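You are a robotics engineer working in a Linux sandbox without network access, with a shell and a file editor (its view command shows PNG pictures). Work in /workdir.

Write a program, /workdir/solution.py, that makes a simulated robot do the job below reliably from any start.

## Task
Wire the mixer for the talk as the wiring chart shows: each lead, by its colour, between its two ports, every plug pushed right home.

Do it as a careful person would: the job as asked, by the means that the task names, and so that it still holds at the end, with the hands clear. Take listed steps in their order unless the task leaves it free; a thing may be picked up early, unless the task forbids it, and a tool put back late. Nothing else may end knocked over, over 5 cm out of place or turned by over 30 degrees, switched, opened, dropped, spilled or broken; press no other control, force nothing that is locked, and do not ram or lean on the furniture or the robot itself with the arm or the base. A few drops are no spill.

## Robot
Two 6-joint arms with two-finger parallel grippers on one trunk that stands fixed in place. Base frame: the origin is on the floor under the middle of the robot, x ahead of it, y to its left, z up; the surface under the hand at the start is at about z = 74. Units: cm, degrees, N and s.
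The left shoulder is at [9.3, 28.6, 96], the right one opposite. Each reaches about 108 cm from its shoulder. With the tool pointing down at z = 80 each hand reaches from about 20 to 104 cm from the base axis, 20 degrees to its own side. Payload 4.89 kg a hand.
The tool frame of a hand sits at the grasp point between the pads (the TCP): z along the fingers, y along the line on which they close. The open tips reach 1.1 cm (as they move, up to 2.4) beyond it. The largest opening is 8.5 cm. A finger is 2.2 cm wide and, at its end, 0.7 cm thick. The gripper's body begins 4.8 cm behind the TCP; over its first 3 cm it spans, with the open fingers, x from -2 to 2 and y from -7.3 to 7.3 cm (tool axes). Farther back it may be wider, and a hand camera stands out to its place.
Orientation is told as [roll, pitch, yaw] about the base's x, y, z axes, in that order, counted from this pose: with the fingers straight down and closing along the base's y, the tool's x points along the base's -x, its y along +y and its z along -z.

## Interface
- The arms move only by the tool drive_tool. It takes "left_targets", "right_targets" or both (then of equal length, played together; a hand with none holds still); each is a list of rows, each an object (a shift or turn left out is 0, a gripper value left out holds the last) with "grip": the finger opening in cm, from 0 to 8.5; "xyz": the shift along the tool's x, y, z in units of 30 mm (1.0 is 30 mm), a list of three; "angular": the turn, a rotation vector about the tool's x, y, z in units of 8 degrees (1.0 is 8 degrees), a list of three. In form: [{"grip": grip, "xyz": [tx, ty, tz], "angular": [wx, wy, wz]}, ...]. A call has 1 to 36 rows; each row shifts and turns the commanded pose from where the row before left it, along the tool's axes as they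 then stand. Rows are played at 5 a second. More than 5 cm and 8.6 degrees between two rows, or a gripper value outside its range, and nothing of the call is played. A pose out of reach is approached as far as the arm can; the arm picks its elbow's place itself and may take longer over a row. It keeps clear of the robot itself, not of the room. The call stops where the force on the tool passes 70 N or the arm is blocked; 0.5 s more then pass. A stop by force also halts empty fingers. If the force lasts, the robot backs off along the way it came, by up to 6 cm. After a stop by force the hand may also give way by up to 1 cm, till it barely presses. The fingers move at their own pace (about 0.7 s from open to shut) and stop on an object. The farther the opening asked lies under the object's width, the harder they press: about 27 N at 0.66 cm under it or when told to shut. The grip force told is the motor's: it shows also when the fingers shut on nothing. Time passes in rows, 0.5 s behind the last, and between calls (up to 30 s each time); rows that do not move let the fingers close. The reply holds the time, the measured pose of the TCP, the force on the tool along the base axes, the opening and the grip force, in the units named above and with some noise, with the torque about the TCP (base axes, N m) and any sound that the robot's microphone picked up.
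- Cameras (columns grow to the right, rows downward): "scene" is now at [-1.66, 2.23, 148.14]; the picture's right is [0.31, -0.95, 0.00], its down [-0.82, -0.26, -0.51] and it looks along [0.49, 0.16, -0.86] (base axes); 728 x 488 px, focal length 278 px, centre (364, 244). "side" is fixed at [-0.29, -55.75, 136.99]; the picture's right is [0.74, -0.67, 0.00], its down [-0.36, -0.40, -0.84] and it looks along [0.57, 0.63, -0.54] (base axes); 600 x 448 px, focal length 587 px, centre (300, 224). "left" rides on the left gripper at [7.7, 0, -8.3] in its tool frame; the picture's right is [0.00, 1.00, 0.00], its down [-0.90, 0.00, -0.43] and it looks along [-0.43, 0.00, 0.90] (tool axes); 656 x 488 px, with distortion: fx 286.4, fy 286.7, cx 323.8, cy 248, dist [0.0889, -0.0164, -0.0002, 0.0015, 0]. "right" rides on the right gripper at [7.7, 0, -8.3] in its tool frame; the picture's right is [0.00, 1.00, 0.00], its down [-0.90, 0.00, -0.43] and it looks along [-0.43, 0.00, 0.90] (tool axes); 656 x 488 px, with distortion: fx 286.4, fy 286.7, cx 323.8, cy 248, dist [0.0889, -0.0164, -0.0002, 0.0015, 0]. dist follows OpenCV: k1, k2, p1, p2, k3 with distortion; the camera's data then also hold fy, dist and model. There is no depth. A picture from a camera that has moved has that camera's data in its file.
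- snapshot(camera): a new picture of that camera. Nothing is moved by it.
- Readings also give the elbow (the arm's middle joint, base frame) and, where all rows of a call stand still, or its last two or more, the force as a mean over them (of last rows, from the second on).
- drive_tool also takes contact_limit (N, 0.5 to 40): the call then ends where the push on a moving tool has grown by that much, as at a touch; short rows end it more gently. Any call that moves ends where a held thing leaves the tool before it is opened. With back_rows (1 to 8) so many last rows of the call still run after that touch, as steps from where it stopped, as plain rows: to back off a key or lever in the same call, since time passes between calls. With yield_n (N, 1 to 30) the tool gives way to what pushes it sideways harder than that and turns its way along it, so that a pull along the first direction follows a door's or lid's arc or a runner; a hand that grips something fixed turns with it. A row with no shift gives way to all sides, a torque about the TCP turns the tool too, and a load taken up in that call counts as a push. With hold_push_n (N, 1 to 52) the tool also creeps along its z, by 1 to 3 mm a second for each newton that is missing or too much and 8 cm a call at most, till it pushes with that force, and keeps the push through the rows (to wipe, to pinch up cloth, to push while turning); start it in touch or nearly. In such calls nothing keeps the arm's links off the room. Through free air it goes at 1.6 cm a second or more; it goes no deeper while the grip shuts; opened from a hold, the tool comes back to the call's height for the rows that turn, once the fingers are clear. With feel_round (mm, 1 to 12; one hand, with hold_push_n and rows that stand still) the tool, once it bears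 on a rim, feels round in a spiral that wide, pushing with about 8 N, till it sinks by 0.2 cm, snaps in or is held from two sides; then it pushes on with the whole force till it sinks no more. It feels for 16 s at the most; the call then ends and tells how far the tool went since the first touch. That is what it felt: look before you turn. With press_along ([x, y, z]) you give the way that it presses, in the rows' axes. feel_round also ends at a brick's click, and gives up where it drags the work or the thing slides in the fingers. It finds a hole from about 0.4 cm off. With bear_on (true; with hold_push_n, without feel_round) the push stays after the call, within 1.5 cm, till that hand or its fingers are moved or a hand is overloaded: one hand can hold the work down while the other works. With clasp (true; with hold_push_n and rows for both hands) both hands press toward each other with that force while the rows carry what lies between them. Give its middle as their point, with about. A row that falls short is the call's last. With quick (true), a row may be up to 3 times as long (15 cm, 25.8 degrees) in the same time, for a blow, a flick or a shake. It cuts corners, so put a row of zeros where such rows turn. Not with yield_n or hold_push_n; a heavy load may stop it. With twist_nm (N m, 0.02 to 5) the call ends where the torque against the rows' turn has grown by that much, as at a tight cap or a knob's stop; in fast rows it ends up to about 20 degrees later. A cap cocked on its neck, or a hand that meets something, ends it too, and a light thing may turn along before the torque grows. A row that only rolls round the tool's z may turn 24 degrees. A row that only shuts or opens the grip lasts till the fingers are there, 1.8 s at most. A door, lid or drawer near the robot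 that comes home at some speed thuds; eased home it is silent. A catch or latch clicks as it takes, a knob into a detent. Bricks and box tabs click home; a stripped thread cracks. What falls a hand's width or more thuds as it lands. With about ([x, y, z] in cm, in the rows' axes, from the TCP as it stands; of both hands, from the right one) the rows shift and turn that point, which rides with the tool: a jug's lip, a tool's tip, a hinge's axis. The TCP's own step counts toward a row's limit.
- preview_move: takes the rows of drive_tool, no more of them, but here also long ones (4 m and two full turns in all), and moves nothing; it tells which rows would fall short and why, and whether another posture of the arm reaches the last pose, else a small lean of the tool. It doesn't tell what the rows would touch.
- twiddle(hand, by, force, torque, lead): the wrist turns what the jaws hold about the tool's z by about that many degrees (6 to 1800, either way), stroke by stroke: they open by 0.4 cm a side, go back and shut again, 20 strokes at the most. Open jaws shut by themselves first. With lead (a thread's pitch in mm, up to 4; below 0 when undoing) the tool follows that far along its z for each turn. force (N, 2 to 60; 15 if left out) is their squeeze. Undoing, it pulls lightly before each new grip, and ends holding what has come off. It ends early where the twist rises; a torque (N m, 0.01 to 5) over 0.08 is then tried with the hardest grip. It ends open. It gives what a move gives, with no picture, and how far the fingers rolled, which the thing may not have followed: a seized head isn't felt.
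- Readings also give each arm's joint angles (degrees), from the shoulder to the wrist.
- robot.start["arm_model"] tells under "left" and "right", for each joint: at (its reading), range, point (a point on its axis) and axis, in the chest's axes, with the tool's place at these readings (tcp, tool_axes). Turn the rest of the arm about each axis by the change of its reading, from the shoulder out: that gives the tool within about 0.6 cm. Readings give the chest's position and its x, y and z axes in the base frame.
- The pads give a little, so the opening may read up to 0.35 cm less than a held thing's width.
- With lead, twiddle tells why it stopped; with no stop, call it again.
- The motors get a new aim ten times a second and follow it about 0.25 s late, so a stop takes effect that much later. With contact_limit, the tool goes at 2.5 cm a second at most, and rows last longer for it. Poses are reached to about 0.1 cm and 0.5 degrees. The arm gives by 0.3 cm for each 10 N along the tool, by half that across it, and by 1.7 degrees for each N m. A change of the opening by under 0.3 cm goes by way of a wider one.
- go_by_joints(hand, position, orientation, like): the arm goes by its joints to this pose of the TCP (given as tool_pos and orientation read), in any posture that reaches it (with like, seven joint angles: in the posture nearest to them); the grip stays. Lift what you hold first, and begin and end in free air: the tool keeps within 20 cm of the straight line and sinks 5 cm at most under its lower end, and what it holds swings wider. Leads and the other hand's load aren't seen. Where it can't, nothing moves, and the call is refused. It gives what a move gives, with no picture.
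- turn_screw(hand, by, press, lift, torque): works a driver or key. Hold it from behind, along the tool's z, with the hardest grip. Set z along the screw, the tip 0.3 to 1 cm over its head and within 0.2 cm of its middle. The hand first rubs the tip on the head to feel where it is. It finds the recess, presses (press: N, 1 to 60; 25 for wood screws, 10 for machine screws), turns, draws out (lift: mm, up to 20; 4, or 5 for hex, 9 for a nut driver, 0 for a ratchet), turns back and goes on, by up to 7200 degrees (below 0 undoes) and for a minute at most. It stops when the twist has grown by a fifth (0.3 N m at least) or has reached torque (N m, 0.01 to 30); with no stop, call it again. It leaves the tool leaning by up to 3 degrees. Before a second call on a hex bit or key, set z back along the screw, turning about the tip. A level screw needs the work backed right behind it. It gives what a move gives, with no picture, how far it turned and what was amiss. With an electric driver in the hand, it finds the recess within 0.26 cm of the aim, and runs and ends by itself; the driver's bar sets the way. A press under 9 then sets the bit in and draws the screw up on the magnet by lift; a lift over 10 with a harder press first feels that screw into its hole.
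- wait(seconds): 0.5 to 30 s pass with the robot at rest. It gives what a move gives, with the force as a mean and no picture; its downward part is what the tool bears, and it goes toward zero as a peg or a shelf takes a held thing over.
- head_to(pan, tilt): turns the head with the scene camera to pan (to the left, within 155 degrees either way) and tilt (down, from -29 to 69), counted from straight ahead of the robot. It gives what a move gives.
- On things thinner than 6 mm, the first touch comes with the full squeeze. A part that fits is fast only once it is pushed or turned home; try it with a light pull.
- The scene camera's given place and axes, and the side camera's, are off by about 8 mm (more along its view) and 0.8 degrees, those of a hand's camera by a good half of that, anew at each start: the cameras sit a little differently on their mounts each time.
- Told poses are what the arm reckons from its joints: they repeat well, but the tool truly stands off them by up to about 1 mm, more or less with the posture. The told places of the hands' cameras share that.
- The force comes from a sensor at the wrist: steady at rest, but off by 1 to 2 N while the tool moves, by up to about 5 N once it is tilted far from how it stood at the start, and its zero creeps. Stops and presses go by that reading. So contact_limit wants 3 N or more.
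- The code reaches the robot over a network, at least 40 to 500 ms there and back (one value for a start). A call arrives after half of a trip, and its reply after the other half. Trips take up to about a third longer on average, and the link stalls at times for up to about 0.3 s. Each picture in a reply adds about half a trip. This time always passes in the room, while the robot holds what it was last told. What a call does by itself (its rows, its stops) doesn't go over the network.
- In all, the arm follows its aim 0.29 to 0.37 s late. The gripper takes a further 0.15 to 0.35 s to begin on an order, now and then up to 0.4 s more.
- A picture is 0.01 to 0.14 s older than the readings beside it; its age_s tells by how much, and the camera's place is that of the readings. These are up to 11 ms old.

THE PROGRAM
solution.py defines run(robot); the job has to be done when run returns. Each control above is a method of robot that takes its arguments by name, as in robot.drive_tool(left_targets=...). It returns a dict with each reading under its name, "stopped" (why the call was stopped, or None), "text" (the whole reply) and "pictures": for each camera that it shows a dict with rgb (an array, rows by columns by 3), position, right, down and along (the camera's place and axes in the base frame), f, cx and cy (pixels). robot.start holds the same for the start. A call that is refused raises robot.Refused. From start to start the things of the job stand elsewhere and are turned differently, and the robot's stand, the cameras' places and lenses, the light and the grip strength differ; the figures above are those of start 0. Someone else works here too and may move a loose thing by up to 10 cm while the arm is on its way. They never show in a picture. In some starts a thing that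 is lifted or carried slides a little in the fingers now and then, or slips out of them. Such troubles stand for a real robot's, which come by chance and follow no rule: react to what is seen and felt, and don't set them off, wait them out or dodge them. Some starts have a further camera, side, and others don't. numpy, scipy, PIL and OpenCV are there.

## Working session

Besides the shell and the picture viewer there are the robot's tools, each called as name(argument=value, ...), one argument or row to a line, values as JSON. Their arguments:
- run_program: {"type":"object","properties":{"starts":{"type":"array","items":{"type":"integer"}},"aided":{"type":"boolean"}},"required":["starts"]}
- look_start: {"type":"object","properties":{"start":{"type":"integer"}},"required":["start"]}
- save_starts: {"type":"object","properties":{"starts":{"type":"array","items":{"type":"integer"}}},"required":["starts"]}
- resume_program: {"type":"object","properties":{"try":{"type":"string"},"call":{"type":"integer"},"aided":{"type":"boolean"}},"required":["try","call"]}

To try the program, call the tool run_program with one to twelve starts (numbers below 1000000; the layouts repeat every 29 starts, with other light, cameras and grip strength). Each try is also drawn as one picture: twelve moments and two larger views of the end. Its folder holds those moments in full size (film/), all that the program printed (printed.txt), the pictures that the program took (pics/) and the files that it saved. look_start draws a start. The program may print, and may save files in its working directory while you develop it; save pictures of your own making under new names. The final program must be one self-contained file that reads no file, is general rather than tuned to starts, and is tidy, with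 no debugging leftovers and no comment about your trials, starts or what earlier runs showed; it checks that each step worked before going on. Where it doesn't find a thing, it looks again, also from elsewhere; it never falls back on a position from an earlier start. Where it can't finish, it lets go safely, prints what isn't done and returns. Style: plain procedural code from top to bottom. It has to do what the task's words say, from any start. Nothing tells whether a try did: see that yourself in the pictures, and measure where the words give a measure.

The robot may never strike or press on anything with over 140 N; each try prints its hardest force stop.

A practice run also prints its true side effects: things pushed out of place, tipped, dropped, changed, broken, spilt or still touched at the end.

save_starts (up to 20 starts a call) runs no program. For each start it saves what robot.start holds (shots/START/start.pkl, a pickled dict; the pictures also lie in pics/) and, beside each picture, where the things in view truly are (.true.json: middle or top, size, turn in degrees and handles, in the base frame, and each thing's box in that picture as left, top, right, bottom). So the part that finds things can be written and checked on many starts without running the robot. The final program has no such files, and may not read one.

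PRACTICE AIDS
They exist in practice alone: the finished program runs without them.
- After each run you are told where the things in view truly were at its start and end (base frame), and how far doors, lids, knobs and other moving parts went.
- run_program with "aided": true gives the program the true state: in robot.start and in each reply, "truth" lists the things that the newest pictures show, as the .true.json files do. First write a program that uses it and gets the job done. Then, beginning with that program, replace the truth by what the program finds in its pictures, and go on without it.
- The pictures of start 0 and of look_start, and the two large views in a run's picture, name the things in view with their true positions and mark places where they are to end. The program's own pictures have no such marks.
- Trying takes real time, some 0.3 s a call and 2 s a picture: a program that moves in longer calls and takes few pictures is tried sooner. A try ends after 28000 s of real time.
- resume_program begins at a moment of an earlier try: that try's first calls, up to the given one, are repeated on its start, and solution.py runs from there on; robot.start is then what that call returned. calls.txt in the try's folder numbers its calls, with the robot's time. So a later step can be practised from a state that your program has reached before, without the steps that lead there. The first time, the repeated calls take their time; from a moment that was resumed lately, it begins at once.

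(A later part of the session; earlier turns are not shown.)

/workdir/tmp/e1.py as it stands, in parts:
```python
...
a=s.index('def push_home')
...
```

View /workdir/tmp/a.png

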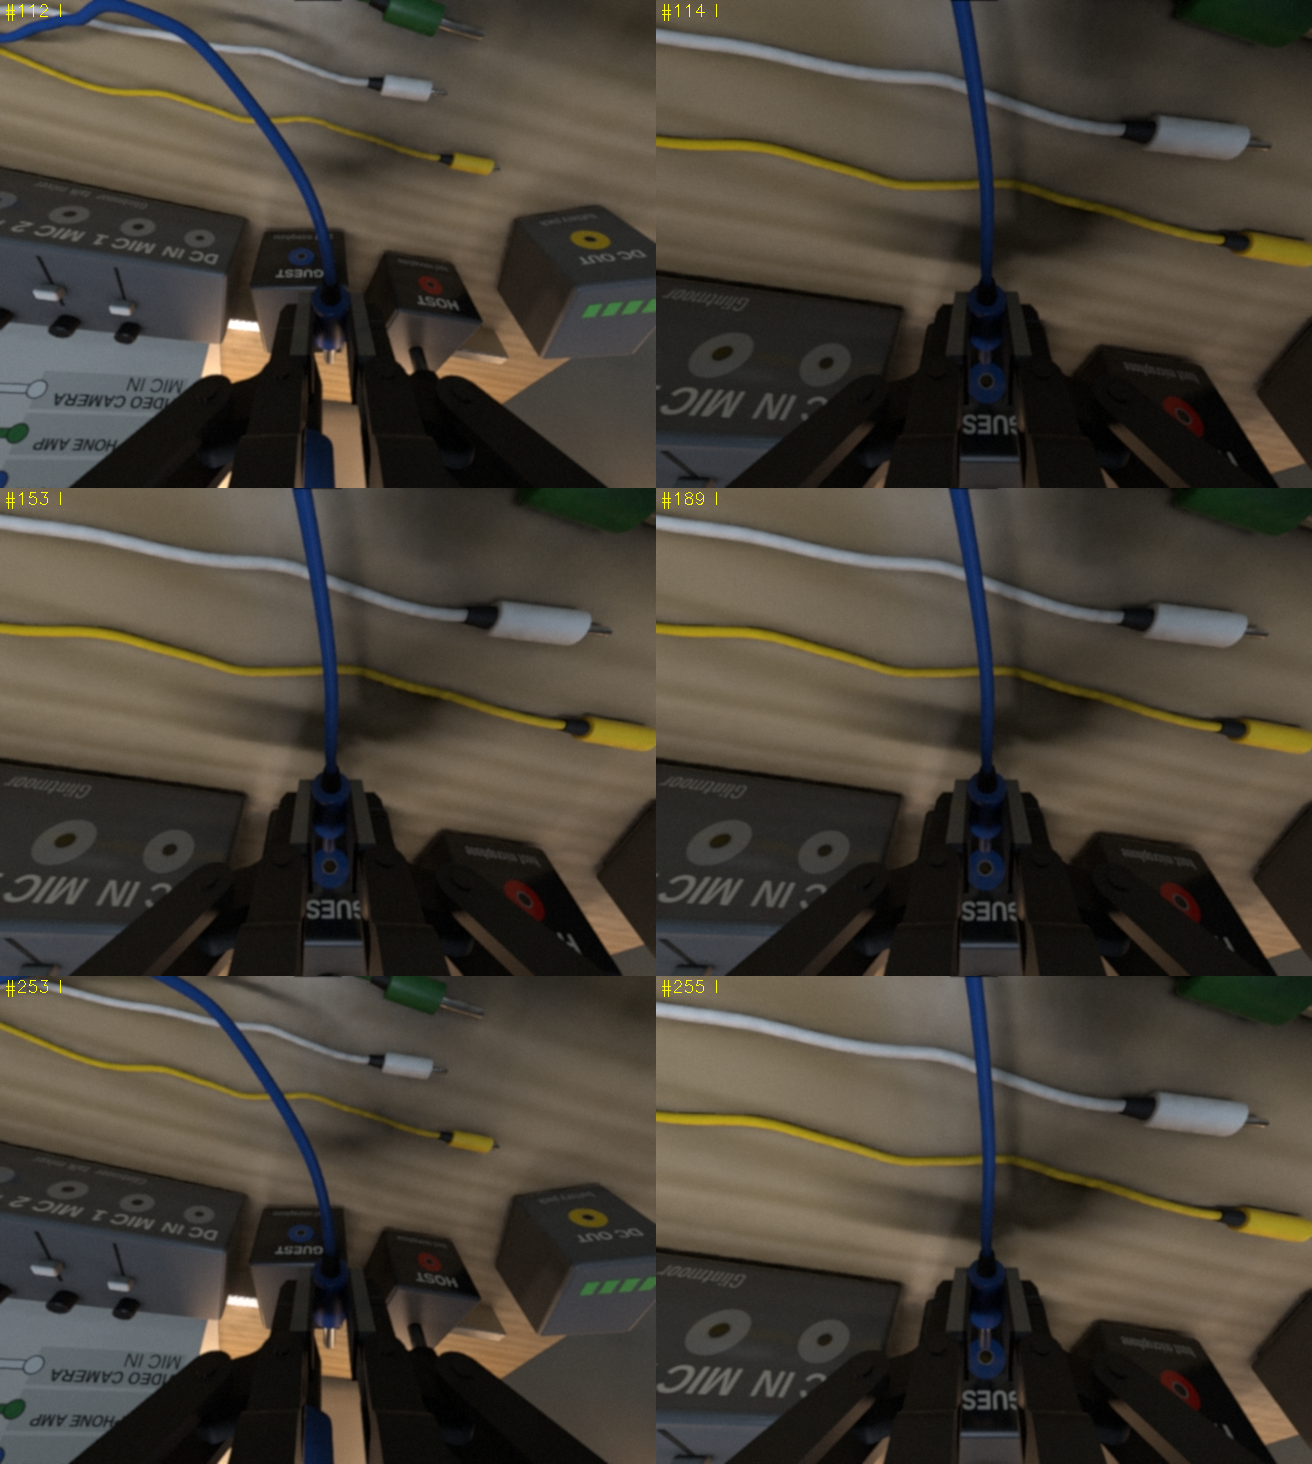

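run_program(
  starts=[29011,58012,87013,116014,145015,174016,203017,232018,261019,290020,319022,348023],
)

```text
start 29011: the program ran to its end; ended at 1285 s after 714 calls; force stops 0; side effects: none; picture: runs/035_start29011/film.png
truly, at the start (base frame, cm): yellow lead middle [42.1, -6.9, 74.3]; yellow plug middle [46.9, 18.9, 74.6], turned -177.0 degrees; yellow plug middle [37.2, -32.7, 74.6], turned -179.0 degrees; red lead middle [28.0, -0.1, 74.3]; red plug middle [30.2, 27.2, 74.7], turned -151.0 degrees; red plug middle [25.9, -27.4, 74.7], turned -77.0 degrees; blue lead middle [50.3, -2.0, 74.3]; blue plug middle [50.2, 25.4, 74.7], turned -157.0 degrees; blue plug middle [50.2, -29.4, 74.7], turned -6.0 degrees; green lead middle [35.9, -13.2, 74.3]; green plug middle [37.2, 14.1, 74.7], turned -173.0 degrees; green plug middle [34.5, -40.6, 74.7], turned -176.0 degrees; white lead middle [39.5, 1.6, 74.3]; white plug middle [38.7, 28.2, 74.6], turned -172.0 degrees; white plug middle [42.7, -24.7, 74.6], turned -34.0 degrees; guest microphone middle [56.0, 15.5, 84.6], turned -94.0 degrees
truly, at the end (base frame, cm): yellow lead middle [41.8, 18.6, 75.7]; yellow plug middle [49.0, 37.6, 78.3], turned -33.0 degrees; yellow plug middle [53.9, 6.2, 78.3], turned -93.0 degrees; red lead middle [40.7, 15.0, 76.0]; red plug middle [54.1, 26.8, 78.3], turned 41.0 degrees; red plug middle [54.8, 1.6, 78.3], turned 128.0 degrees; blue lead middle [39.4, 10.1, 75.9]; blue plug middle [50.4, 15.9, 78.3], turned -74.0 degrees; blue plug middle [54.6, -2.8, 78.3], turned -93.0 degrees; green lead middle [39.7, -14.4, 75.8]; green plug middle [54.5, -7.3, 78.3], turned -92.0 degrees; green plug middle [54.1, -22.0, 78.3],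 turned 137.0 degrees; white lead middle [40.2, -24.3, 76.3]; white plug middle [53.5, -11.8, 78.3], turned 102.0 degrees; white plug middle [53.0, -35.5, 78.3], turned -128.0 degrees; label middle [44.8, -80.0, 81.5], turned -90.0 degrees
yellow lead: the fingers did not shut on the yellow lead alone
yellow lead: the fingers came down on something at the yellow plug
yellow lead: the fingers came down on something at the yellow plug
yellow lead: the fingers came down on something at the yellow plug
All five leads are wired as the chart shows.

start 58012: the program ran to its end; ended at 1136 s after 718 calls; force stops 0; side effects: none; picture: runs/035_start58012/film.png
truly, at the start (base frame, cm): yellow lead middle [42.4, -13.5, 74.3]; yellow plug middle [43.3, 12.8, 74.6], turned 177.0 degrees; yellow plug middle [46.3, -39.1, 74.6], turned -69.0 degrees; red lead middle [29.2, -3.0, 74.3]; red plug middle [31.0, 22.9, 74.7], turned -151.0 degrees; red plug middle [26.4, -29.6, 74.7], turned -128.0 degrees; blue lead middle [45.0, -23.0, 74.3]; blue plug middle [44.2, 4.4, 74.7], turned 139.0 degrees; blue plug middle [45.8, -50.3, 74.7], turned -6.0 degrees; green lead middle [30.0, -4.9, 74.3]; green plug middle [26.1, 22.1, 74.7], turned -148.0 degrees; green plug middle [33.9, -32.0, 74.7], turned -149.0 degrees; white lead middle [38.0, -24.4, 74.3]; white plug middle [39.1, 1.9, 74.6], turned 173.0 degrees; white plug middle [40.2, -50.8, 74.6], turned -70.0 degrees; guest microphone middle [53.7, 6.8, 84.6], turned -88.0 degrees
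truly, at the end (base frame, cm): yellow lead middle [32.2, 10.5, 75.9]; yellow plug middle [40.2, 27.4, 78.3], turned 115.0 degrees; yellow plug middle [47.3, -2.9, 78.3], turned -173.0 degrees; red lead middle [34.6, 6.7, 75.9]; red plug middle [48.5, 18.2, 78.3], turned 54.0 degrees; red plug middle [47.9, -7.5, 78.3], turned -97.0 degrees; blue lead middle [33.7, -4.0, 75.7]; blue plug middle [48.1, 6.6, 78.3], turned 24.0 degrees; blue plug middle [47.3, -12.0, 78.3], turned -144.0 degrees; green lead middle [33.7, -21.6, 76.0]; green plug middle [46.9, -16.5, 78.3], turned 84.0 degrees; green plug middle [48.8, -32.2, 78.3], turned 138.0 degrees; white lead middle [34.2, -33.3, 76.2]; white plug middle [45.6, -20.8, 78.3], turned 84.0 degrees; white plug middle [48.4, -45.1, 78.3], turned -111.0 degrees; video camera middle [54.5, -48.4, 80.3], turned -95.0 degrees
truly, parts that move: mailer left inner wall turns from 90 (shut) to 0 (open) degrees: 0 at the start, 0 to 0 on the way, 0 at the end
blue lead: the blue plug does not lie where it can be taken
blue lead: the blue plug and its cable lie out of reach of the fingers
All five leads are wired as the chart shows.

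start 87013: the program ran to its end; ended at 2316 s after 1129 calls; force stops 0; side effects: none; picture: runs/035_start87013/film.png
truly, at the start (base frame, cm): yellow lead middle [62.0, 14.2, 74.2]; yellow plug middle [66.8, 40.1, 74.6], turned 8.0 degrees; yellow plug middle [57.0, -11.7, 74.6], turned 164.0 degrees; red lead middle [34.9, -0.2, 74.3]; red plug middle [32.5, 27.1, 74.7], turned -142.0 degrees; red plug middle [37.3, -27.5, 74.7], turned -68.0 degrees; blue lead middle [53.1, -8.8, 74.3]; blue plug middle [52.1, 18.6, 74.7], turned -153.0 degrees; blue plug middle [53.9, -36.1, 74.7], turned -8.0 degrees; green lead middle [43.1, -7.7, 74.3]; green plug middle [43.5, 19.7, 74.7], turned -170.0 degrees; green plug middle [42.6, -35.1, 74.7], turned -173.0 degrees; white lead middle [49.8, 5.8, 74.3]; white plug middle [47.3, 32.2, 74.6], turned -178.0 degrees; white plug middle [49.5, -20.6, 74.6], turned 4.0 degrees; host microphone middle [66.1, 28.0, 84.7], turned -90.0 degrees
truly, at the end (base frame, cm): yellow lead middle [48.7, 18.0, 77.3]; yellow plug middle [59.1, 7.3, 78.3], turned -92.0 degrees; yellow plug middle [49.3, 36.6, 78.4], turned -75.0 degrees; red lead middle [46.5, 16.2, 75.9]; red plug middle [59.8, 28.5, 78.3], turned -45.0 degrees; red plug middle [60.0, 2.8, 78.3], turned -111.0 degrees; blue lead middle [45.8, 11.6, 76.0]; blue plug middle [57.3, 17.4, 78.3], turned 36.0 degrees; blue plug middle [59.7, -1.7, 78.3], turned -93.0 degrees; green lead middle [50.1, -6.2, 76.6]; green plug middle [59.5, -6.2, 78.3], turned 86.0 degrees; green plug middle [57.9, -22.6, 78.3], turned -123.0 degrees; white lead middle [45.6, -25.6, 76.3]; white plug middle [58.4, -10.6, 78.3], turned 88.0 degrees; white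 plug middle [56.4, -36.5, 78.3], turned -94.0 degrees; label middle [49.8, -80.0, 81.5], turned -90.0 degrees
yellow lead: the yellow lead is caught
yellow lead: the yellow lead is caught
yellow lead: the yellow lead is caught
yellow lead: the yellow lead is caught
yellow lead: the fingers came down on something at the yellow plug
yellow lead: the fingers came down on something at the yellow plug
yellow lead: the yellow plug does not lie where it can be taken
yellow lead: the yellow lead is caught
yellow lead: the fingers came down on something at the yellow plug
All five leads are wired as the chart shows.

start 116014: the program ran to its end; ended at 1403 s after 710 calls; force stops 0; side effects: none; picture: runs/035_start116014/film.png
truly, at the start (base frame, cm): yellow lead middle [46.2, 2.6, 74.4]; yellow plug middle [45.9, 28.9, 74.6], turned 177.0 degrees; yellow plug middle [46.2, -23.7, 74.6], turned -89.0 degrees; red lead middle [28.8, -3.9, 74.3]; red plug middle [29.6, 23.5, 74.7], turned -148.0 degrees; red plug middle [27.9, -31.2, 74.7], turned -75.0 degrees; blue lead middle [50.7, 3.3, 74.3]; blue plug middle [51.3, 30.7, 74.7], turned -162.0 degrees; blue plug middle [49.9, -24.1, 74.7], turned -6.0 degrees; green lead middle [46.3, -7.5, 74.3]; green plug middle [48.8, 19.7, 74.7], turned -4.0 degrees; green plug middle [43.7, -34.7, 74.7], turned -113.0 degrees; white lead middle [37.4, -0.2, 74.3]; white plug middle [35.0, 26.3, 74.6], turned -172.0 degrees; white plug middle [39.5, -26.7, 74.6], turned -169.0 degrees; host microphone middle [60.4, 32.3, 84.6], turned -90.0 degrees
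truly, at the end (base frame, cm): yellow lead middle [42.5, 26.3, 75.5]; yellow plug middle [49.8, 44.5, 78.3], turned 39.0 degrees; yellow plug middle [54.4, 12.0, 78.3], turned -102.0 degrees; red lead middle [41.4, 20.1, 75.9]; red plug middle [54.8, 32.3, 78.3], turned 69.0 degrees; red plug middle [55.4, 7.5, 78.3], turned -177.0 degrees; blue lead middle [41.3, 10.2, 75.7]; blue plug middle [54.8, 22.0, 78.3], turned 57.0 degrees; blue plug middle [55.4, 3.0, 78.3], turned -132.0 degrees; green lead middle [41.2, -11.7, 76.5]; green plug middle [55.4, -1.5, 78.3], turned 90.0 degrees; green plug middle [52.6, -16.0, 78.3], turned -118.0 degrees; white lead middle [41.3, -18.4, 76.6]; white plug middle [54.6, -6.0, 78.3], turned -90.0 degrees; white plug middle [54.0, -31.5, 78.3], turned -88.0 degrees; label middle [44.8, -75.0, 81.5], turned -90.0 degrees
green lead: the green lead is caught
All five leads are wired as the chart shows.

start 145015: the program ran to its end; ended at 1297 s after 716 calls; force stops 0; side effects: none; picture: runs/035_start145015/film.png
truly, at the start (base frame, cm): yellow lead middle [42.4, 11.6, 74.3]; yellow plug middle [41.5, 37.9, 74.6], turned 174.0 degrees; yellow plug middle [47.0, -14.1, 74.6], turned 10.0 degrees; red lead middle [30.4, 11.1, 74.3]; red plug middle [36.0, 37.6, 74.7], turned -163.0 degrees; red plug middle [24.6, -15.5, 74.7], turned -79.0 degrees; blue lead middle [43.1, -2.2, 74.3]; blue plug middle [45.2, 25.1, 74.7], turned 164.0 degrees; blue plug middle [41.0, -29.5, 74.7], turned -6.0 degrees; green lead middle [30.8, 9.5, 74.3]; green plug middle [31.1, 36.6, 74.7], turned 167.0 degrees; green plug middle [29.3, -17.6, 74.7], turned -12.0 degrees; white lead middle [33.0, -3.7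, 74.3]; white plug middle [36.1, 22.7, 74.6], turned 168.0 degrees; white plug middle [29.7, -30.1, 74.6], turned 164.0 degrees; headphone amplifier middle [55.4, -15.2, 78.5], turned -93.0 degrees
truly, at the end (base frame, cm): yellow lead middle [35.9, 26.6, 76.9]; yellow plug middle [45.5, 42.2, 78.3], turned -110.0 degrees; yellow plug middle [48.7, 12.8, 78.3], turned 156.0 degrees; red lead middle [36.7, 17.3, 75.7]; red plug middle [49.0, 32.9, 78.3], turned 64.0 degrees; red plug middle [49.7, 8.2, 78.3], turned -163.0 degrees; blue lead middle [35.6, 11.9, 75.6]; blue plug middle [47.8, 23.4, 78.3], turned 60.0 degrees; blue plug middle [49.7, 3.7, 78.3], turned -161.0 degrees; green lead middle [37.8, -3.3, 76.4]; green plug middle [49.6, -0.7, 78.3], turned 89.0 degrees; green plug middle [50.1, -15.0, 78.3], turned -153.0 degrees; white lead middle [35.2, -18.1, 76.2]; white plug middle [48.8, -5.3, 78.3], turned -91.0 degrees; white plug middle [47.6, -30.2, 78.3], turned -105.0 degrees; label middle [39.8, -75.0, 81.5], turned -90.0 degrees
white lead: the fingers came down on something at the white plug
All five leads are wired as the chart shows.

start 174016: the program ran to its end; ended at 1202 s after 641 calls; force stops 0; side effects: none; picture: runs/035_start174016/film.png
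truly, at the start (base frame, cm): yellow lead middle [44.5, 2.2, 74.3]; yellow plug middle [42.8, 28.5, 74.6], turned 5.0 degrees; yellow plug middle [45.5, -24.1, 74.6], turned 173.0 degrees; red lead middle [30.2, 4.4, 74.3]; red plug middle [33.4, 31.6, 74.7], turned -153.0 degrees; red plug middle [27.1, -22.9, 74.7], turned -79.0 degrees; blue lead middle [48.9, -16.1, 74.3]; blue plug middle [51.7, 11.2, 74.7], turned 99.0 degrees; blue plug middle [46.0, -43.3, 74.7], turned 51.0 degrees; green lead middle [37.4, -14.5, 74.3]; green plug middle [36.6, 12.9, 74.7], turned -168.0 degrees; green plug middle [38.0, -41.9, 74.7], turned -170.0 degrees; white lead middle [44.6, -3.6, 74.3]; white plug middle [48.8, 22.6, 74.6], turned 180.0 degrees; white plug middle [40.8, -29.9, 74.6], turned -106.0 degrees; host microphone middle [57.9, 22.1, 84.6], turned -93.0 degrees
truly, at the end (base frame, cm): yellow lead middle [42.2, 17.0, 75.8]; yellow plug middle [54.4, 33.5, 78.3], turned -60.0 degrees; yellow plug middle [51.9, 1.2, 78.3], turned -104.0 degrees; red lead middle [39.5, 9.3, 75.8]; red plug middle [52.3, 22.4, 78.3], turned -74.0 degrees; red plug middle [53.3, -3.2, 78.3], turned -123.0 degrees; blue lead middle [40.9, 0.4, 75.7]; blue plug middle [55.4, 12.0, 78.3], turned -27.0 degrees; blue plug middle [53.8, -7.7, 78.3], turned 117.0 degrees; green lead middle [40.4, -21.0, 76.0]; green plug middle [54.3, -12.2, 78.3], turned 96.0 degrees; green plug middle [55.5, -27.0, 78.3], turned -158.0 degrees; white lead middle [41.5, -31.0, 76.4]; white plug middle [53.9, -16.7, 78.3], turned 96.0 degrees; white plug middle [52.0, -40.4, 78.3], turned -175.0 degrees; label middle [44.8, -85.0, 81.5], turned -90.0 degrees
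All five leads are wired as the chart shows.

start 203017: the program ran to its end; ended at 1399 s after 778 calls; force stops 0; side effects: none; picture: runs/035_start203017/film.png
truly, at the start (base frame, cm): yellow lead middle [47.9, 2.0, 74.3]; yellow plug middle [50.4, 28.2, 74.6], turned -178.0 degrees; yellow plug middle [44.7, -24.0, 74.6], turned 142.0 degrees; red lead middle [39.0, 2.9, 74.3]; red plug middle [43.4, 29.9, 74.7], turned -156.0 degrees; red plug middle [34.6, -24.2, 74.7], turned -82.0 degrees; blue lead middle [54.9, -1.7, 74.3]; blue plug middle [55.0, 25.8, 74.7], turned -159.0 degrees; blue plug middle [54.6, -29.0, 74.7], turned -5.0 degrees; green lead middle [42.8, -15.3, 74.3]; green plug middle [43.5, 12.1, 74.7], turned -179.0 degrees; green plug middle [41.9, -42.7, 74.7], turned -178.0 degrees; white lead middle [48.9, -17.3, 74.3]; white plug middle [44.7, 8.7, 74.6], turned -173.0 degrees; white plug middle [50.5, -43.6, 74.6], turned -172.0 degrees; host microphone middle [62.9, 22.6, 84.6], turned -91.0 degrees
truly, at the end (base frame, cm): yellow lead middle [45.5, 17.4, 75.9]; yellow plug middle [56.3, 33.3, 78.2], turned 5.0 degrees; yellow plug middle [56.5, 1.4, 78.3], turned -116.0 degrees; red lead middle [44.5, 9.5, 75.7]; red plug middle [57.5, 22.7, 78.3], turned -60.0 degrees; red plug middle [58.2, -2.9, 78.3], turned -156.0 degrees; blue lead middle [45.8, 1.6, 75.7]; blue plug middle [60.4, 12.0, 78.3], turned -14.0 degrees; blue plug middle [58.8, -7.3, 78.3], turned -82.0 degrees; green lead middle [47.3, -16.6, 76.3]; green plug middle [59.5, -11.8, 78.3], turned 98.0 degrees; green plug middle [60.5, -27.0, 78.3], turned 124.0 degrees; white lead middle [46.4, -30.9, 76.6]; white plug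 middle [59.4, -16.3, 78.3], turned 99.0 degrees; white plug middle [58.6, -41.3, 78.3], turned 141.0 degrees; label middle [49.8, -85.0, 81.5], turned -90.0 degrees
red lead: the red plug slipped out of the fingers
white lead: the fingers came down on something at the white plug
white lead: the fingers came down on something at the white plug
green lead: the fingers did not shut on the green lead alone
green lead: the fingers came down on something at the green plug
All five leads are wired as the chart shows.

start 232018: the program ran to its end; ended at 1206 s after 669 calls; force stops 0; side effects: none; picture: runs/035_start232018/film.png
truly, at the start (base frame, cm): yellow lead middle [51.2, 12.6, 74.3]; yellow plug middle [53.8, 38.9, 74.6], turned 170.0 degrees; yellow plug middle [48.5, -13.6, 74.6], turned 2.0 degrees; red lead middle [37.3, 15.6, 74.3]; red plug middle [34.1, 42.8, 74.7], turned 6.0 degrees; red plug middle [40.2, -11.6, 74.7], turned -83.0 degrees; blue lead middle [54.3, 2.3, 74.3]; blue plug middle [54.0, 29.7, 74.7], turned -158.0 degrees; blue plug middle [54.4, -25.1, 74.7], turned -4.0 degrees; green lead middle [39.4, 4.0, 74.3]; green plug middle [41.2, 31.3, 74.7], turned -156.0 degrees; green plug middle [37.3, -23.3, 74.7], turned -168.0 degrees; white lead middle [44.9, -6.2, 74.3]; white plug middle [44.9, 20.4, 74.6], turned -177.0 degrees; white plug middle [44.7, -32.8, 74.6], turned -174.0 degrees; guest microphone middle [64.5, 22.0, 84.6], turned -82.0 degrees
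truly, at the end (base frame, cm): yellow lead middle [45.4, 26.9, 75.7]; yellow plug middle [56.4, 42.6, 78.3], turned -14.0 degrees; yellow plug middle [57.2, 11.9, 78.3], turned -89.0 degrees; red lead middle [44.2, 19.7, 76.0]; red plug middle [57.3, 32.4, 78.3], turned -42.0 degrees; red plug middle [58.5, 7.4, 78.3], turned -168.0 degrees; blue lead middle [44.9, 9.4, 75.8]; blue plug middle [58.9, 21.2, 78.3], turned 51.0 degrees; blue plug middle [58.6, 2.9, 78.3], turned 172.0 degrees; green lead middle [45.0, -10.4, 75.9]; green plug middle [58.8, -1.6, 78.3], turned -87.0 degrees; green plug middle [60.2, -17.4, 78.3], turned 139.0 degrees; white lead middle [46.0, -20.0, 76.2]; white plug middle [58.2, -6.1, 78.3], turned -88.0 degrees; white plug middle [59.6, -31.0, 78.3], turned -101.0 degrees; label middle [49.8, -75.0, 81.5], turned -90.0 degrees
blue lead: the blue plug does not lie where it can be taken
blue lead: the blue plug and its cable lie out of reach of the fingers
white lead: the white plug slipped out of the fingers
All five leads are wired as the chart shows.

start 261019: the program ran to its end; ended at 1083 s after 606 calls; force stops 0; side effects: none; picture: runs/035_start261019/film.png
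truly, at the start (base frame, cm): yellow lead middle [50.2, 4.3, 74.4]; yellow plug middle [50.4, 30.5, 74.6], turned 1.0 degrees; yellow plug middle [45.2, -21.3, 74.6], turned 164.0 degrees; red lead middle [34.7, -0.4, 74.3]; red plug middle [37.4, 26.9, 74.7], turned -152.0 degrees; red plug middle [32.0, -27.6, 74.7], turned -78.0 degrees; blue lead middle [53.4, -10.2, 74.3]; blue plug middle [56.3, 17.1, 74.7], turned -155.0 degrees; blue plug middle [50.4, -37.4, 74.7], turned -17.0 degrees; green lead middle [41.0, -11.4, 74.3]; green plug middle [43.3, 15.9, 74.7], turned -175.0 degrees; green plug middle [38.7, -38.7, 74.7], turned -178.0 degrees; white lead middle [46.2, -1.3, 74.3]; white plug middle [45.9, 25.3, 74.6], turned 146.0 degrees; white plug middle [46.4, -27.9, 74.6], turned 25.0 degrees; host microphone middle [63.6, 27.6, 84.6], turned -94.0 degrees
truly, at the end (base frame, cm): yellow lead middle [46.6, 22.0, 75.8]; yellow plug middle [58.9, 37.5, 78.3], turned -87.0 degrees; yellow plug middle [57.1, 6.4, 78.3], turned -92.0 degrees; red lead middle [44.5, 15.6, 75.9]; red plug middle [58.0, 28.0, 78.3], turned 25.0 degrees; red plug middle [57.9, 1.9, 78.3], turned 175.0 degrees; blue lead middle [44.4, 5.4, 75.8]; blue plug middle [58.7, 16.2, 78.3], turned -56.0 degrees; blue plug middle [57.7, -2.7, 78.3], turned 159.0 degrees; green lead middle [44.1, -15.2, 75.9]; green plug middle [57.5, -7.1, 78.3], turned 87.0 degrees; green plug middle [59.3, -22.5, 78.3], turned 101.0 degrees; white lead middle [44.6, -24.9, 76.6]; white plug middle [56.6, -11.6, 78.3], turned 88.0 degrees; white plug middle [57.9, -35.3, 78.3], turned 118.0 degrees; label middle [49.8, -80.0, 81.5], turned -90.0 degrees
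All five leads are wired as the chart shows.

start 290020: the program ran to its end; ended at 1645 s after 779 calls; force stops 0; side effects: none; picture: runs/035_start290020/film.png
truly, at the start (base frame, cm): yellow lead middle [42.4, 6.5, 74.3]; yellow plug middle [45.5, 32.7, 74.6], turned -173.0 degrees; yellow plug middle [39.4, -19.6, 74.6], turned -168.0 degrees; red lead middle [32.3, 8.2, 74.3]; red plug middle [36.6, 35.3, 74.7], turned -155.0 degrees; red plug middle [28.1, -18.9, 74.7], turned -108.0 degrees; blue lead middle [43.6, -4.8, 74.3]; blue plug middle [44.8, 22.1, 74.7], turned -68.0 degrees; blue plug middle [41.1, -31.4, 74.7], turned -94.0 degrees; green lead middle [32.9, -13.5, 74.3]; green plug middle [34.6, 13.9, 74.7], turned 175.0 degrees; green plug middle [33.0, -40.9, 74.7], turned 0.0 degrees; white lead middle [42.4, -15.5, 74.4]; white plug middle [36.1, 9.9, 74.6], turned -165.0 degrees; white plug middle [41.7, -41.3, 74.6], turned -16.0 degrees; guest microphone middle [55.0, 16.9, 84.6], turned -76.0 degrees
truly, at the end (base frame, cm): yellow lead middle [37.5, 21.5, 75.6]; yellow plug middle [48.4, 38.2, 78.2], turned 11.0 degrees; yellow plug middle [49.4, 7.0, 78.3], turned 140.0 degrees; red lead middle [35.4, 14.8, 75.9]; red plug middle [47.5, 28.0, 78.3], turned -14.0 degrees; red plug middle [50.4, 2.5, 78.3], turned -171.0 degrees; blue lead middle [41.0, -0.3, 75.5]; blue plug middle [49.5, 15.5, 78.3], turned 66.0 degrees; blue plug middle [50.4, -2.0, 78.3], turned 92.0 degrees; green lead middle [34.7, -14.5, 77.3]; green plug middle [50.4, -6.5, 78.3], turned 90.0 degrees; green plug middle [47.9, -22.0, 78.3], turned 96.0 degrees; white lead middle [36.9, -26.2, 76.5]; white plug middle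 [49.6, -11.0, 78.3], turned -74.0 degrees; white plug middle [47.6, -37.0, 78.3], turned -28.0 degrees; label middle [39.8, -80.0, 81.5], turned -90.0 degrees
yellow lead: the yellow plug does not lie where it can be taken
yellow lead: the fingers came down on something at the yellow plug
blue lead: the blue plug does not lie where it can be taken
yellow lead: the yellow plug does not lie where it can be taken
All five leads are wired as the chart shows.

start 319022: the program ran to its end; ended at 1314 s after 695 calls; force stops 0; side effects: none; picture: runs/035_start319022/film.png
truly, at the start (base frame, cm): yellow lead middle [50.9, 14.4, 74.3]; yellow plug middle [53.2, 40.6, 74.6], turned 171.0 degrees; yellow plug middle [48.4, -11.9, 74.6], turned 2.0 degrees; red lead middle [35.9, 21.1, 74.3]; red plug middle [33.7, 48.5, 74.7], turned -142.0 degrees; red plug middle [38.0, -6.2, 74.7], turned -68.0 degrees; blue lead middle [53.7, 2.4, 74.3]; blue plug middle [55.1, 29.8, 74.7], turned -162.0 degrees; blue plug middle [52.1, -24.9, 74.7], turned -8.0 degrees; green lead middle [38.7, 11.9, 74.3]; green plug middle [36.5, 39.2, 74.7], turned -165.0 degrees; green plug middle [40.8, -15.4, 74.7], turned -167.0 degrees; white lead middle [42.5, 14.7, 74.3]; white plug middle [40.1, 41.2, 74.6], turned -172.0 degrees; white plug middle [44.8, -11.8, 74.6], turned -169.0 degrees; host microphone middle [64.1, 37.5, 84.6], turned -83.0 degrees
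truly, at the end (base frame, cm): yellow lead middle [45.4, 30.3, 75.9]; yellow plug middle [55.9, 46.9, 78.3], turned 92.0 degrees; yellow plug middle [58.5, 16.9, 78.3], turned -155.0 degrees; red lead middle [45.1, 24.2, 75.9]; red plug middle [58.5, 36.8, 78.3], turned -40.0 degrees; red plug middle [59.3, 12.4, 78.3], turned 172.0 degrees; blue lead middle [45.3, 14.7, 75.7]; blue plug middle [59.0, 25.9, 78.3], turned 58.0 degrees; blue plug middle [59.1, 7.9, 78.3], turned 179.0 degrees; green lead middle [45.1, -5.3, 75.9]; green plug middle [58.9, 3.4, 78.3], turned -93.0 degrees; green plug middle [60.2, -12.3, 78.3], turned -137.0 degrees; white lead middle [45.3, -13.6, 75.9]; white plug middle [57.9, -1.1, 78.3], turned -92.0 degrees; white plug middle [58.4, -26.5, 78.3], turned 163.0 degrees; label middle [49.8, -70.0, 81.5], turned -90.0 degrees
All five leads are wired as the chart shows.

start 348023: the program ran to its end; ended at 1314 s after 649 calls; force stops 0; side effects: none; picture: runs/035_start348023/film.png
truly, at the start (base frame, cm): yellow lead middle [50.5, -1.0, 74.3]; yellow plug middle [50.7, 25.3, 74.6], turned -171.0 degrees; yellow plug middle [52.7, -27.2, 74.6], turned -30.0 degrees; red lead middle [38.9, -13.6, 74.3]; red plug middle [39.2, 13.8, 74.7], turned -147.0 degrees; red plug middle [38.6, -41.0, 74.7], turned -73.0 degrees; blue lead middle [52.3, -9.6, 74.3]; blue plug middle [54.5, 17.3, 74.7], turned -61.0 degrees; blue plug middle [50.1, -36.0, 74.7], turned -124.0 degrees; green lead middle [41.7, -2.7, 74.3]; green plug middle [40.0, 24.6, 74.7], turned -166.0 degrees; green plug middle [43.3, -30.1, 74.7], turned -168.0 degrees; white lead middle [44.9, -16.9, 74.3]; white plug middle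 [43.6, 9.7, 74.6], turned -174.0 degrees; white plug middle [45.9, -43.5, 74.6], turned -171.0 degrees; guest microphone middle [65.5, 11.0, 84.6], turned -93.0 degrees
truly, at the end (base frame, cm): yellow lead middle [45.4, 15.3, 75.7]; yellow plug middle [53.9, 33.1, 78.2], turned 3.0 degrees; yellow plug middle [59.4, 2.0, 78.2], turned -171.0 degrees; red lead middle [46.1, 9.7, 75.9]; red plug middle [59.2, 22.5, 78.3], turned 12.0 degrees; red plug middle [60.4, -2.5, 78.3], turned -175.0 degrees; blue lead middle [46.9, 4.7, 75.8]; blue plug middle [59.9, 11.2, 78.3], turned -13.0 degrees; blue plug middle [60.4, -7.0, 78.3], turned -170.0 degrees; green lead middle [45.9, -19.4, 75.8]; green plug middle [60.4, -11.5, 78.3], turned -26.0 degrees; green plug middle [60.1, -26.4, 78.3], turned 164.0 degrees; white lead middle [45.9, -29.5, 76.1]; white plug middle [59.6, -16.0, 78.3], turned -90.0 degrees; white plug middle [57.8, -41.4, 78.3], turned -122.0 degrees; label middle [49.8, -85.0, 81.5], turned -90.0 degrees
red lead: the red plug slipped out of the fingers
All five leads are wired as the chart shows.
```

View /workdir/runs/035_start87013/film.png

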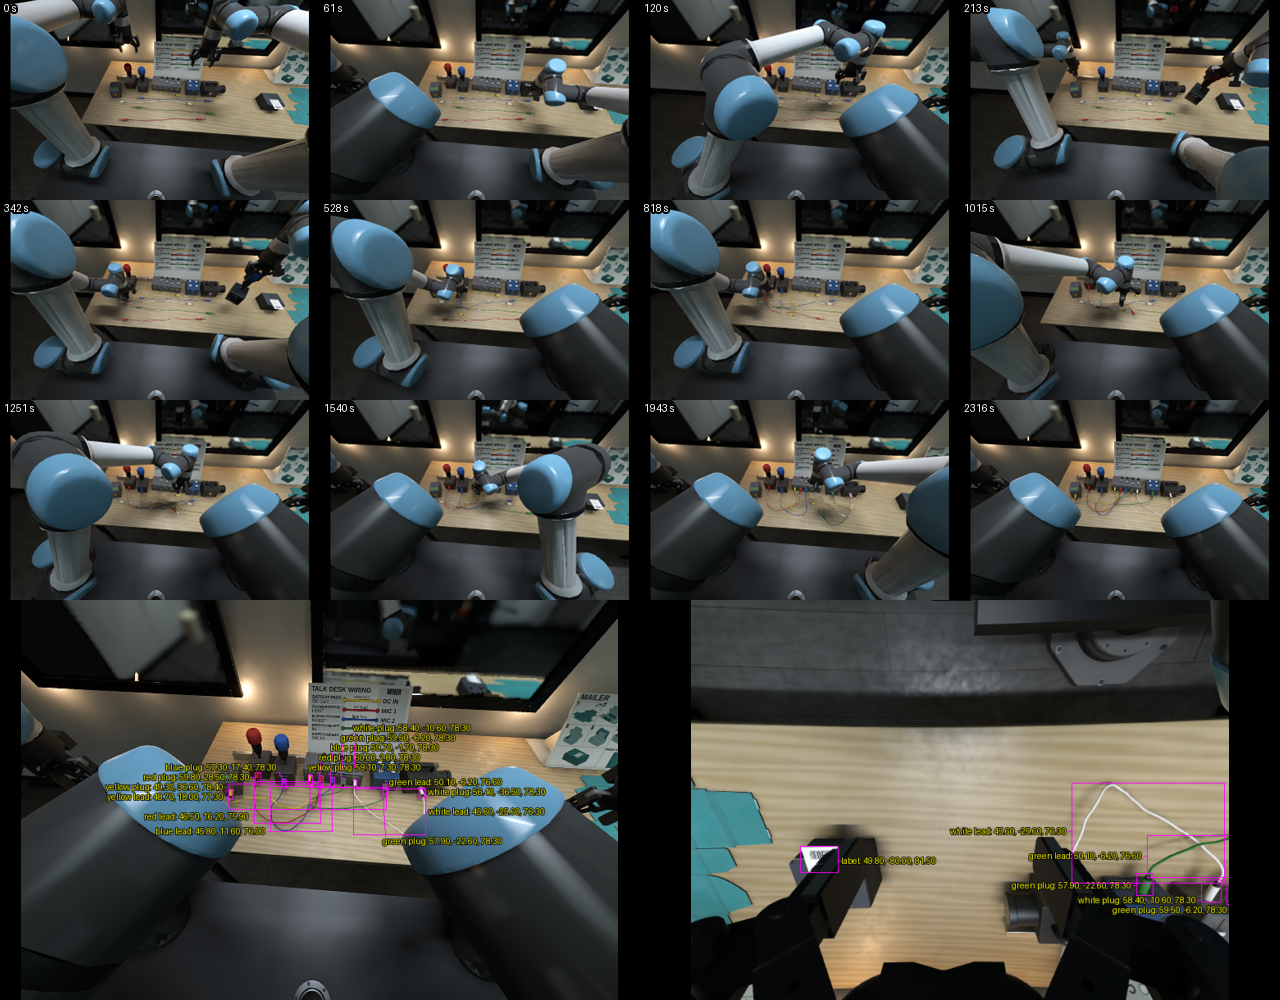

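```bash
cd /workdir; ls runs/035_start87013 runs/035_start87013/film; for d in runs/035_*; do echo $d snaps $(grep -c -i snap\  $d/replies.txt) thud $(grep -c -i thud $d/replies.txt); done; grep -i -m3 "snap" runs/035_start174016/replies.txt | cut -c1-600; ls shots | tr '\n' ' '
```

```text
runs/035_start87013:
calls.txt
film
film.png
pics
printed.txt
solution.py

runs/035_start87013/film:
00_0s.png
01_61s.png
02_120s.png
03_213s.png
04_342s.png
05_528s.png
06_818s.png
07_1015s.png
08_1251s.png
09_1540s.png
10_1943s.png
11_2316s.png
runs/035_start116014 snaps thud
runs/035_start145015 snaps thud
runs/035_start174016 snaps thud
runs/035_start203017 snaps thud
runs/035_start232018 snaps thud
runs/035_start261019 snaps thud
runs/035_start290020 snaps thud
runs/035_start29011 snaps thud
runs/035_start319022 snaps thud
runs/035_start348023 snaps thud
runs/035_start58012 snaps thud
runs/035_start87013 snaps thud
0 1 10 11 12 13 14 15 16 17 18 19 2 20 21 22 23 24 25 26 27 28 3 4 5 6 7 8 9 grep: runs/035_start116014/replies.txt: No such file or directory
grep: runs/035_start116014/replies.txt: No such file or directory
grep: runs/035_start145015/replies.txt: No such file or directory
grep: runs/035_start145015/replies.txt: No such file or directory
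grep: runs/035_start174016/replies.txt: No such file or directory
grep: runs/035_start174016/replies.txt: No such file or directory
grep: runs/035_start203017/replies.txt: No such file or directory
grep: runs/035_start203017/replies.txt: No such file or directory
grep: runs/035_start232018/replies.txt: No such file or directory
grep: runs/035_start232018/replies.txt: No such file or directory
grep: runs/035_start261019/replies.txt: No such file or directory
grep: runs/035_start261019/replies.txt: No such file or directory
grep: runs/035_start290020/replies.txt: No such file or directory
grep: runs/035_start290020/replies.txt: No such file or directory
grep: runs/035_start29011/replies.txt: No such file or directory
grep: runs/035_start29011/replies.txt: No such file or directory
grep: runs/035_start319022/replies.txt: No such file or directory
grep: runs/035_start319022/replies.txt: No such file or directory
grep: runs/035_start348023/replies.txt: No such file or directory
grep: runs/035_start348023/replies.txt: No such file or directory
grep: runs/035_start58012/replies.txt: No such file or directory
grep: runs/035_start58012/replies.txt: No such file or directory
grep: runs/035_start87013/replies.txt: No such file or directory
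grep: runs/035_start87013/replies.txt: No such file or directory
grep: runs/035_start174016/replies.txt: No such file or directory
```

```bash
cd /workdir && cat > tmp/ends.py <<'E'
import glob,cv2,sys,numpy as np
rows=[]
for d in sys.argv[1:]:
    F=sorted([f for f in glob.glob(d+'/pics/*.png')],key=lambda f:int(f.split('/')[-1].split('_')[0]))[-4:]
    ims=[]
    for f in F:
        im=cv2.imread(f)[60:330]
        im=(255*(im/255.)**0.75).astype(np.uint8)
        im=cv2.resize(im,None,fx=.75,fy=.75,interpolation=cv2.INTER_AREA)
        cv2.putText(im,d.split('start')[-1]+' '+f.split('/')[-1][:-4],(4,14),0,.45,(0,255,255),1); ims.append(im)
    rows.append(np.hstack(ims))
cv2.imwrite('tmp/a.png',np.vstack(rows))
E
python3 tmp/ends.py runs/035_start{29011,58012,87013,116014,145015,174016}; cp tmp/a.png tmp/b.png; python3 tmp/ends.py runs/035_start{203017,232018,261019,290020,319022,348023}; head -5 runs/035_start87013/calls.txt | cut -c1-300; cat shots/3/pics/000_scene.true.json | head -c 1500
```

```text
1 0.3 s preview_move
2 3.4 s drive_tool
3 3.7 s preview_move
4 6.7 s drive_tool
5 7.0 s preview_move
{"time_s": 0.0, "things": [{"name": "yellow lead", "centre": [49.8, 14.6, 74.3], "corners": [[50.2, 38.6, 74.6], [49.3, -9.3, 74.6], [49.3, -9.3, 74.6], [50.2, 38.6, 74.6]], "top_z": 74.6, "box": [235, 251, 400, 257]}, {"name": "yellow plug", "centre": [50.2, 41.0, 74.6], "size": [1.1, 1.1, 5.2], "yaw": 175.0, "tilt": 90, "foot_top_z": [74.0, 75.1], "box": [217, 250, 235, 254]}, {"name": "yellow plug", "centre": [49.3, -11.7, 74.6], "size": [1.1, 1.1, 5.2], "yaw": 7.0, "tilt": 90, "foot_top_z": [74.0, 75.1], "box": [400, 253, 418, 257]}, {"name": "red lead", "centre": [36.9, 11.2, 74.3], "corners": [[34.9, 35.2, 74.7], [38.1, -12.8, 74.7], [38.1, -12.8, 74.7], [34.9,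 35.2, 74.7]], "top_z": 74.7, "box": [234, 289, 416, 301]}, {"name": "red plug", "centre": [34.5, 38.5, 74.7], "size": [1.4, 1.4, 7.2], "yaw": -138.0, "tilt": 90, "foot_top_z": [74.0, 75.4], "box": [205, 298, 234, 305]}, {"name": "red plug", "centre": [38.4, -16.2, 74.7], "size": [1.4, 1.4, 7.2], "yaw": -141.0, "tilt": 90, "foot_top_z": [74.0, 75.4], "box": [416, 286, 443, 292]}, {"name": "blue lead", "centre": [55.3, 3.0, 74.3], "corners": [[55.2, 27.0, 74.7], [55.2, -21.0, 74.7], [55.2, -21.0, 74.7], [55.2, 27.0, 74.7]], "top_z": 74.7, "box": [278, 236, 439, 241]}, {"name": "blue plug", "centre": [55.2, 30.4, 74.7], "size": [1.4, 1.4, 7.2], "yaw": -157.0, "tilt": 90, "foot_top_z": [74.0, 75.4], "box": [254, 236, 278, 241]}, {"name": "blue plug", "centre": [55.2, -24.4, 74.7], "size": [1.4, 1.4, 7.2], "yaw": -6.0
```

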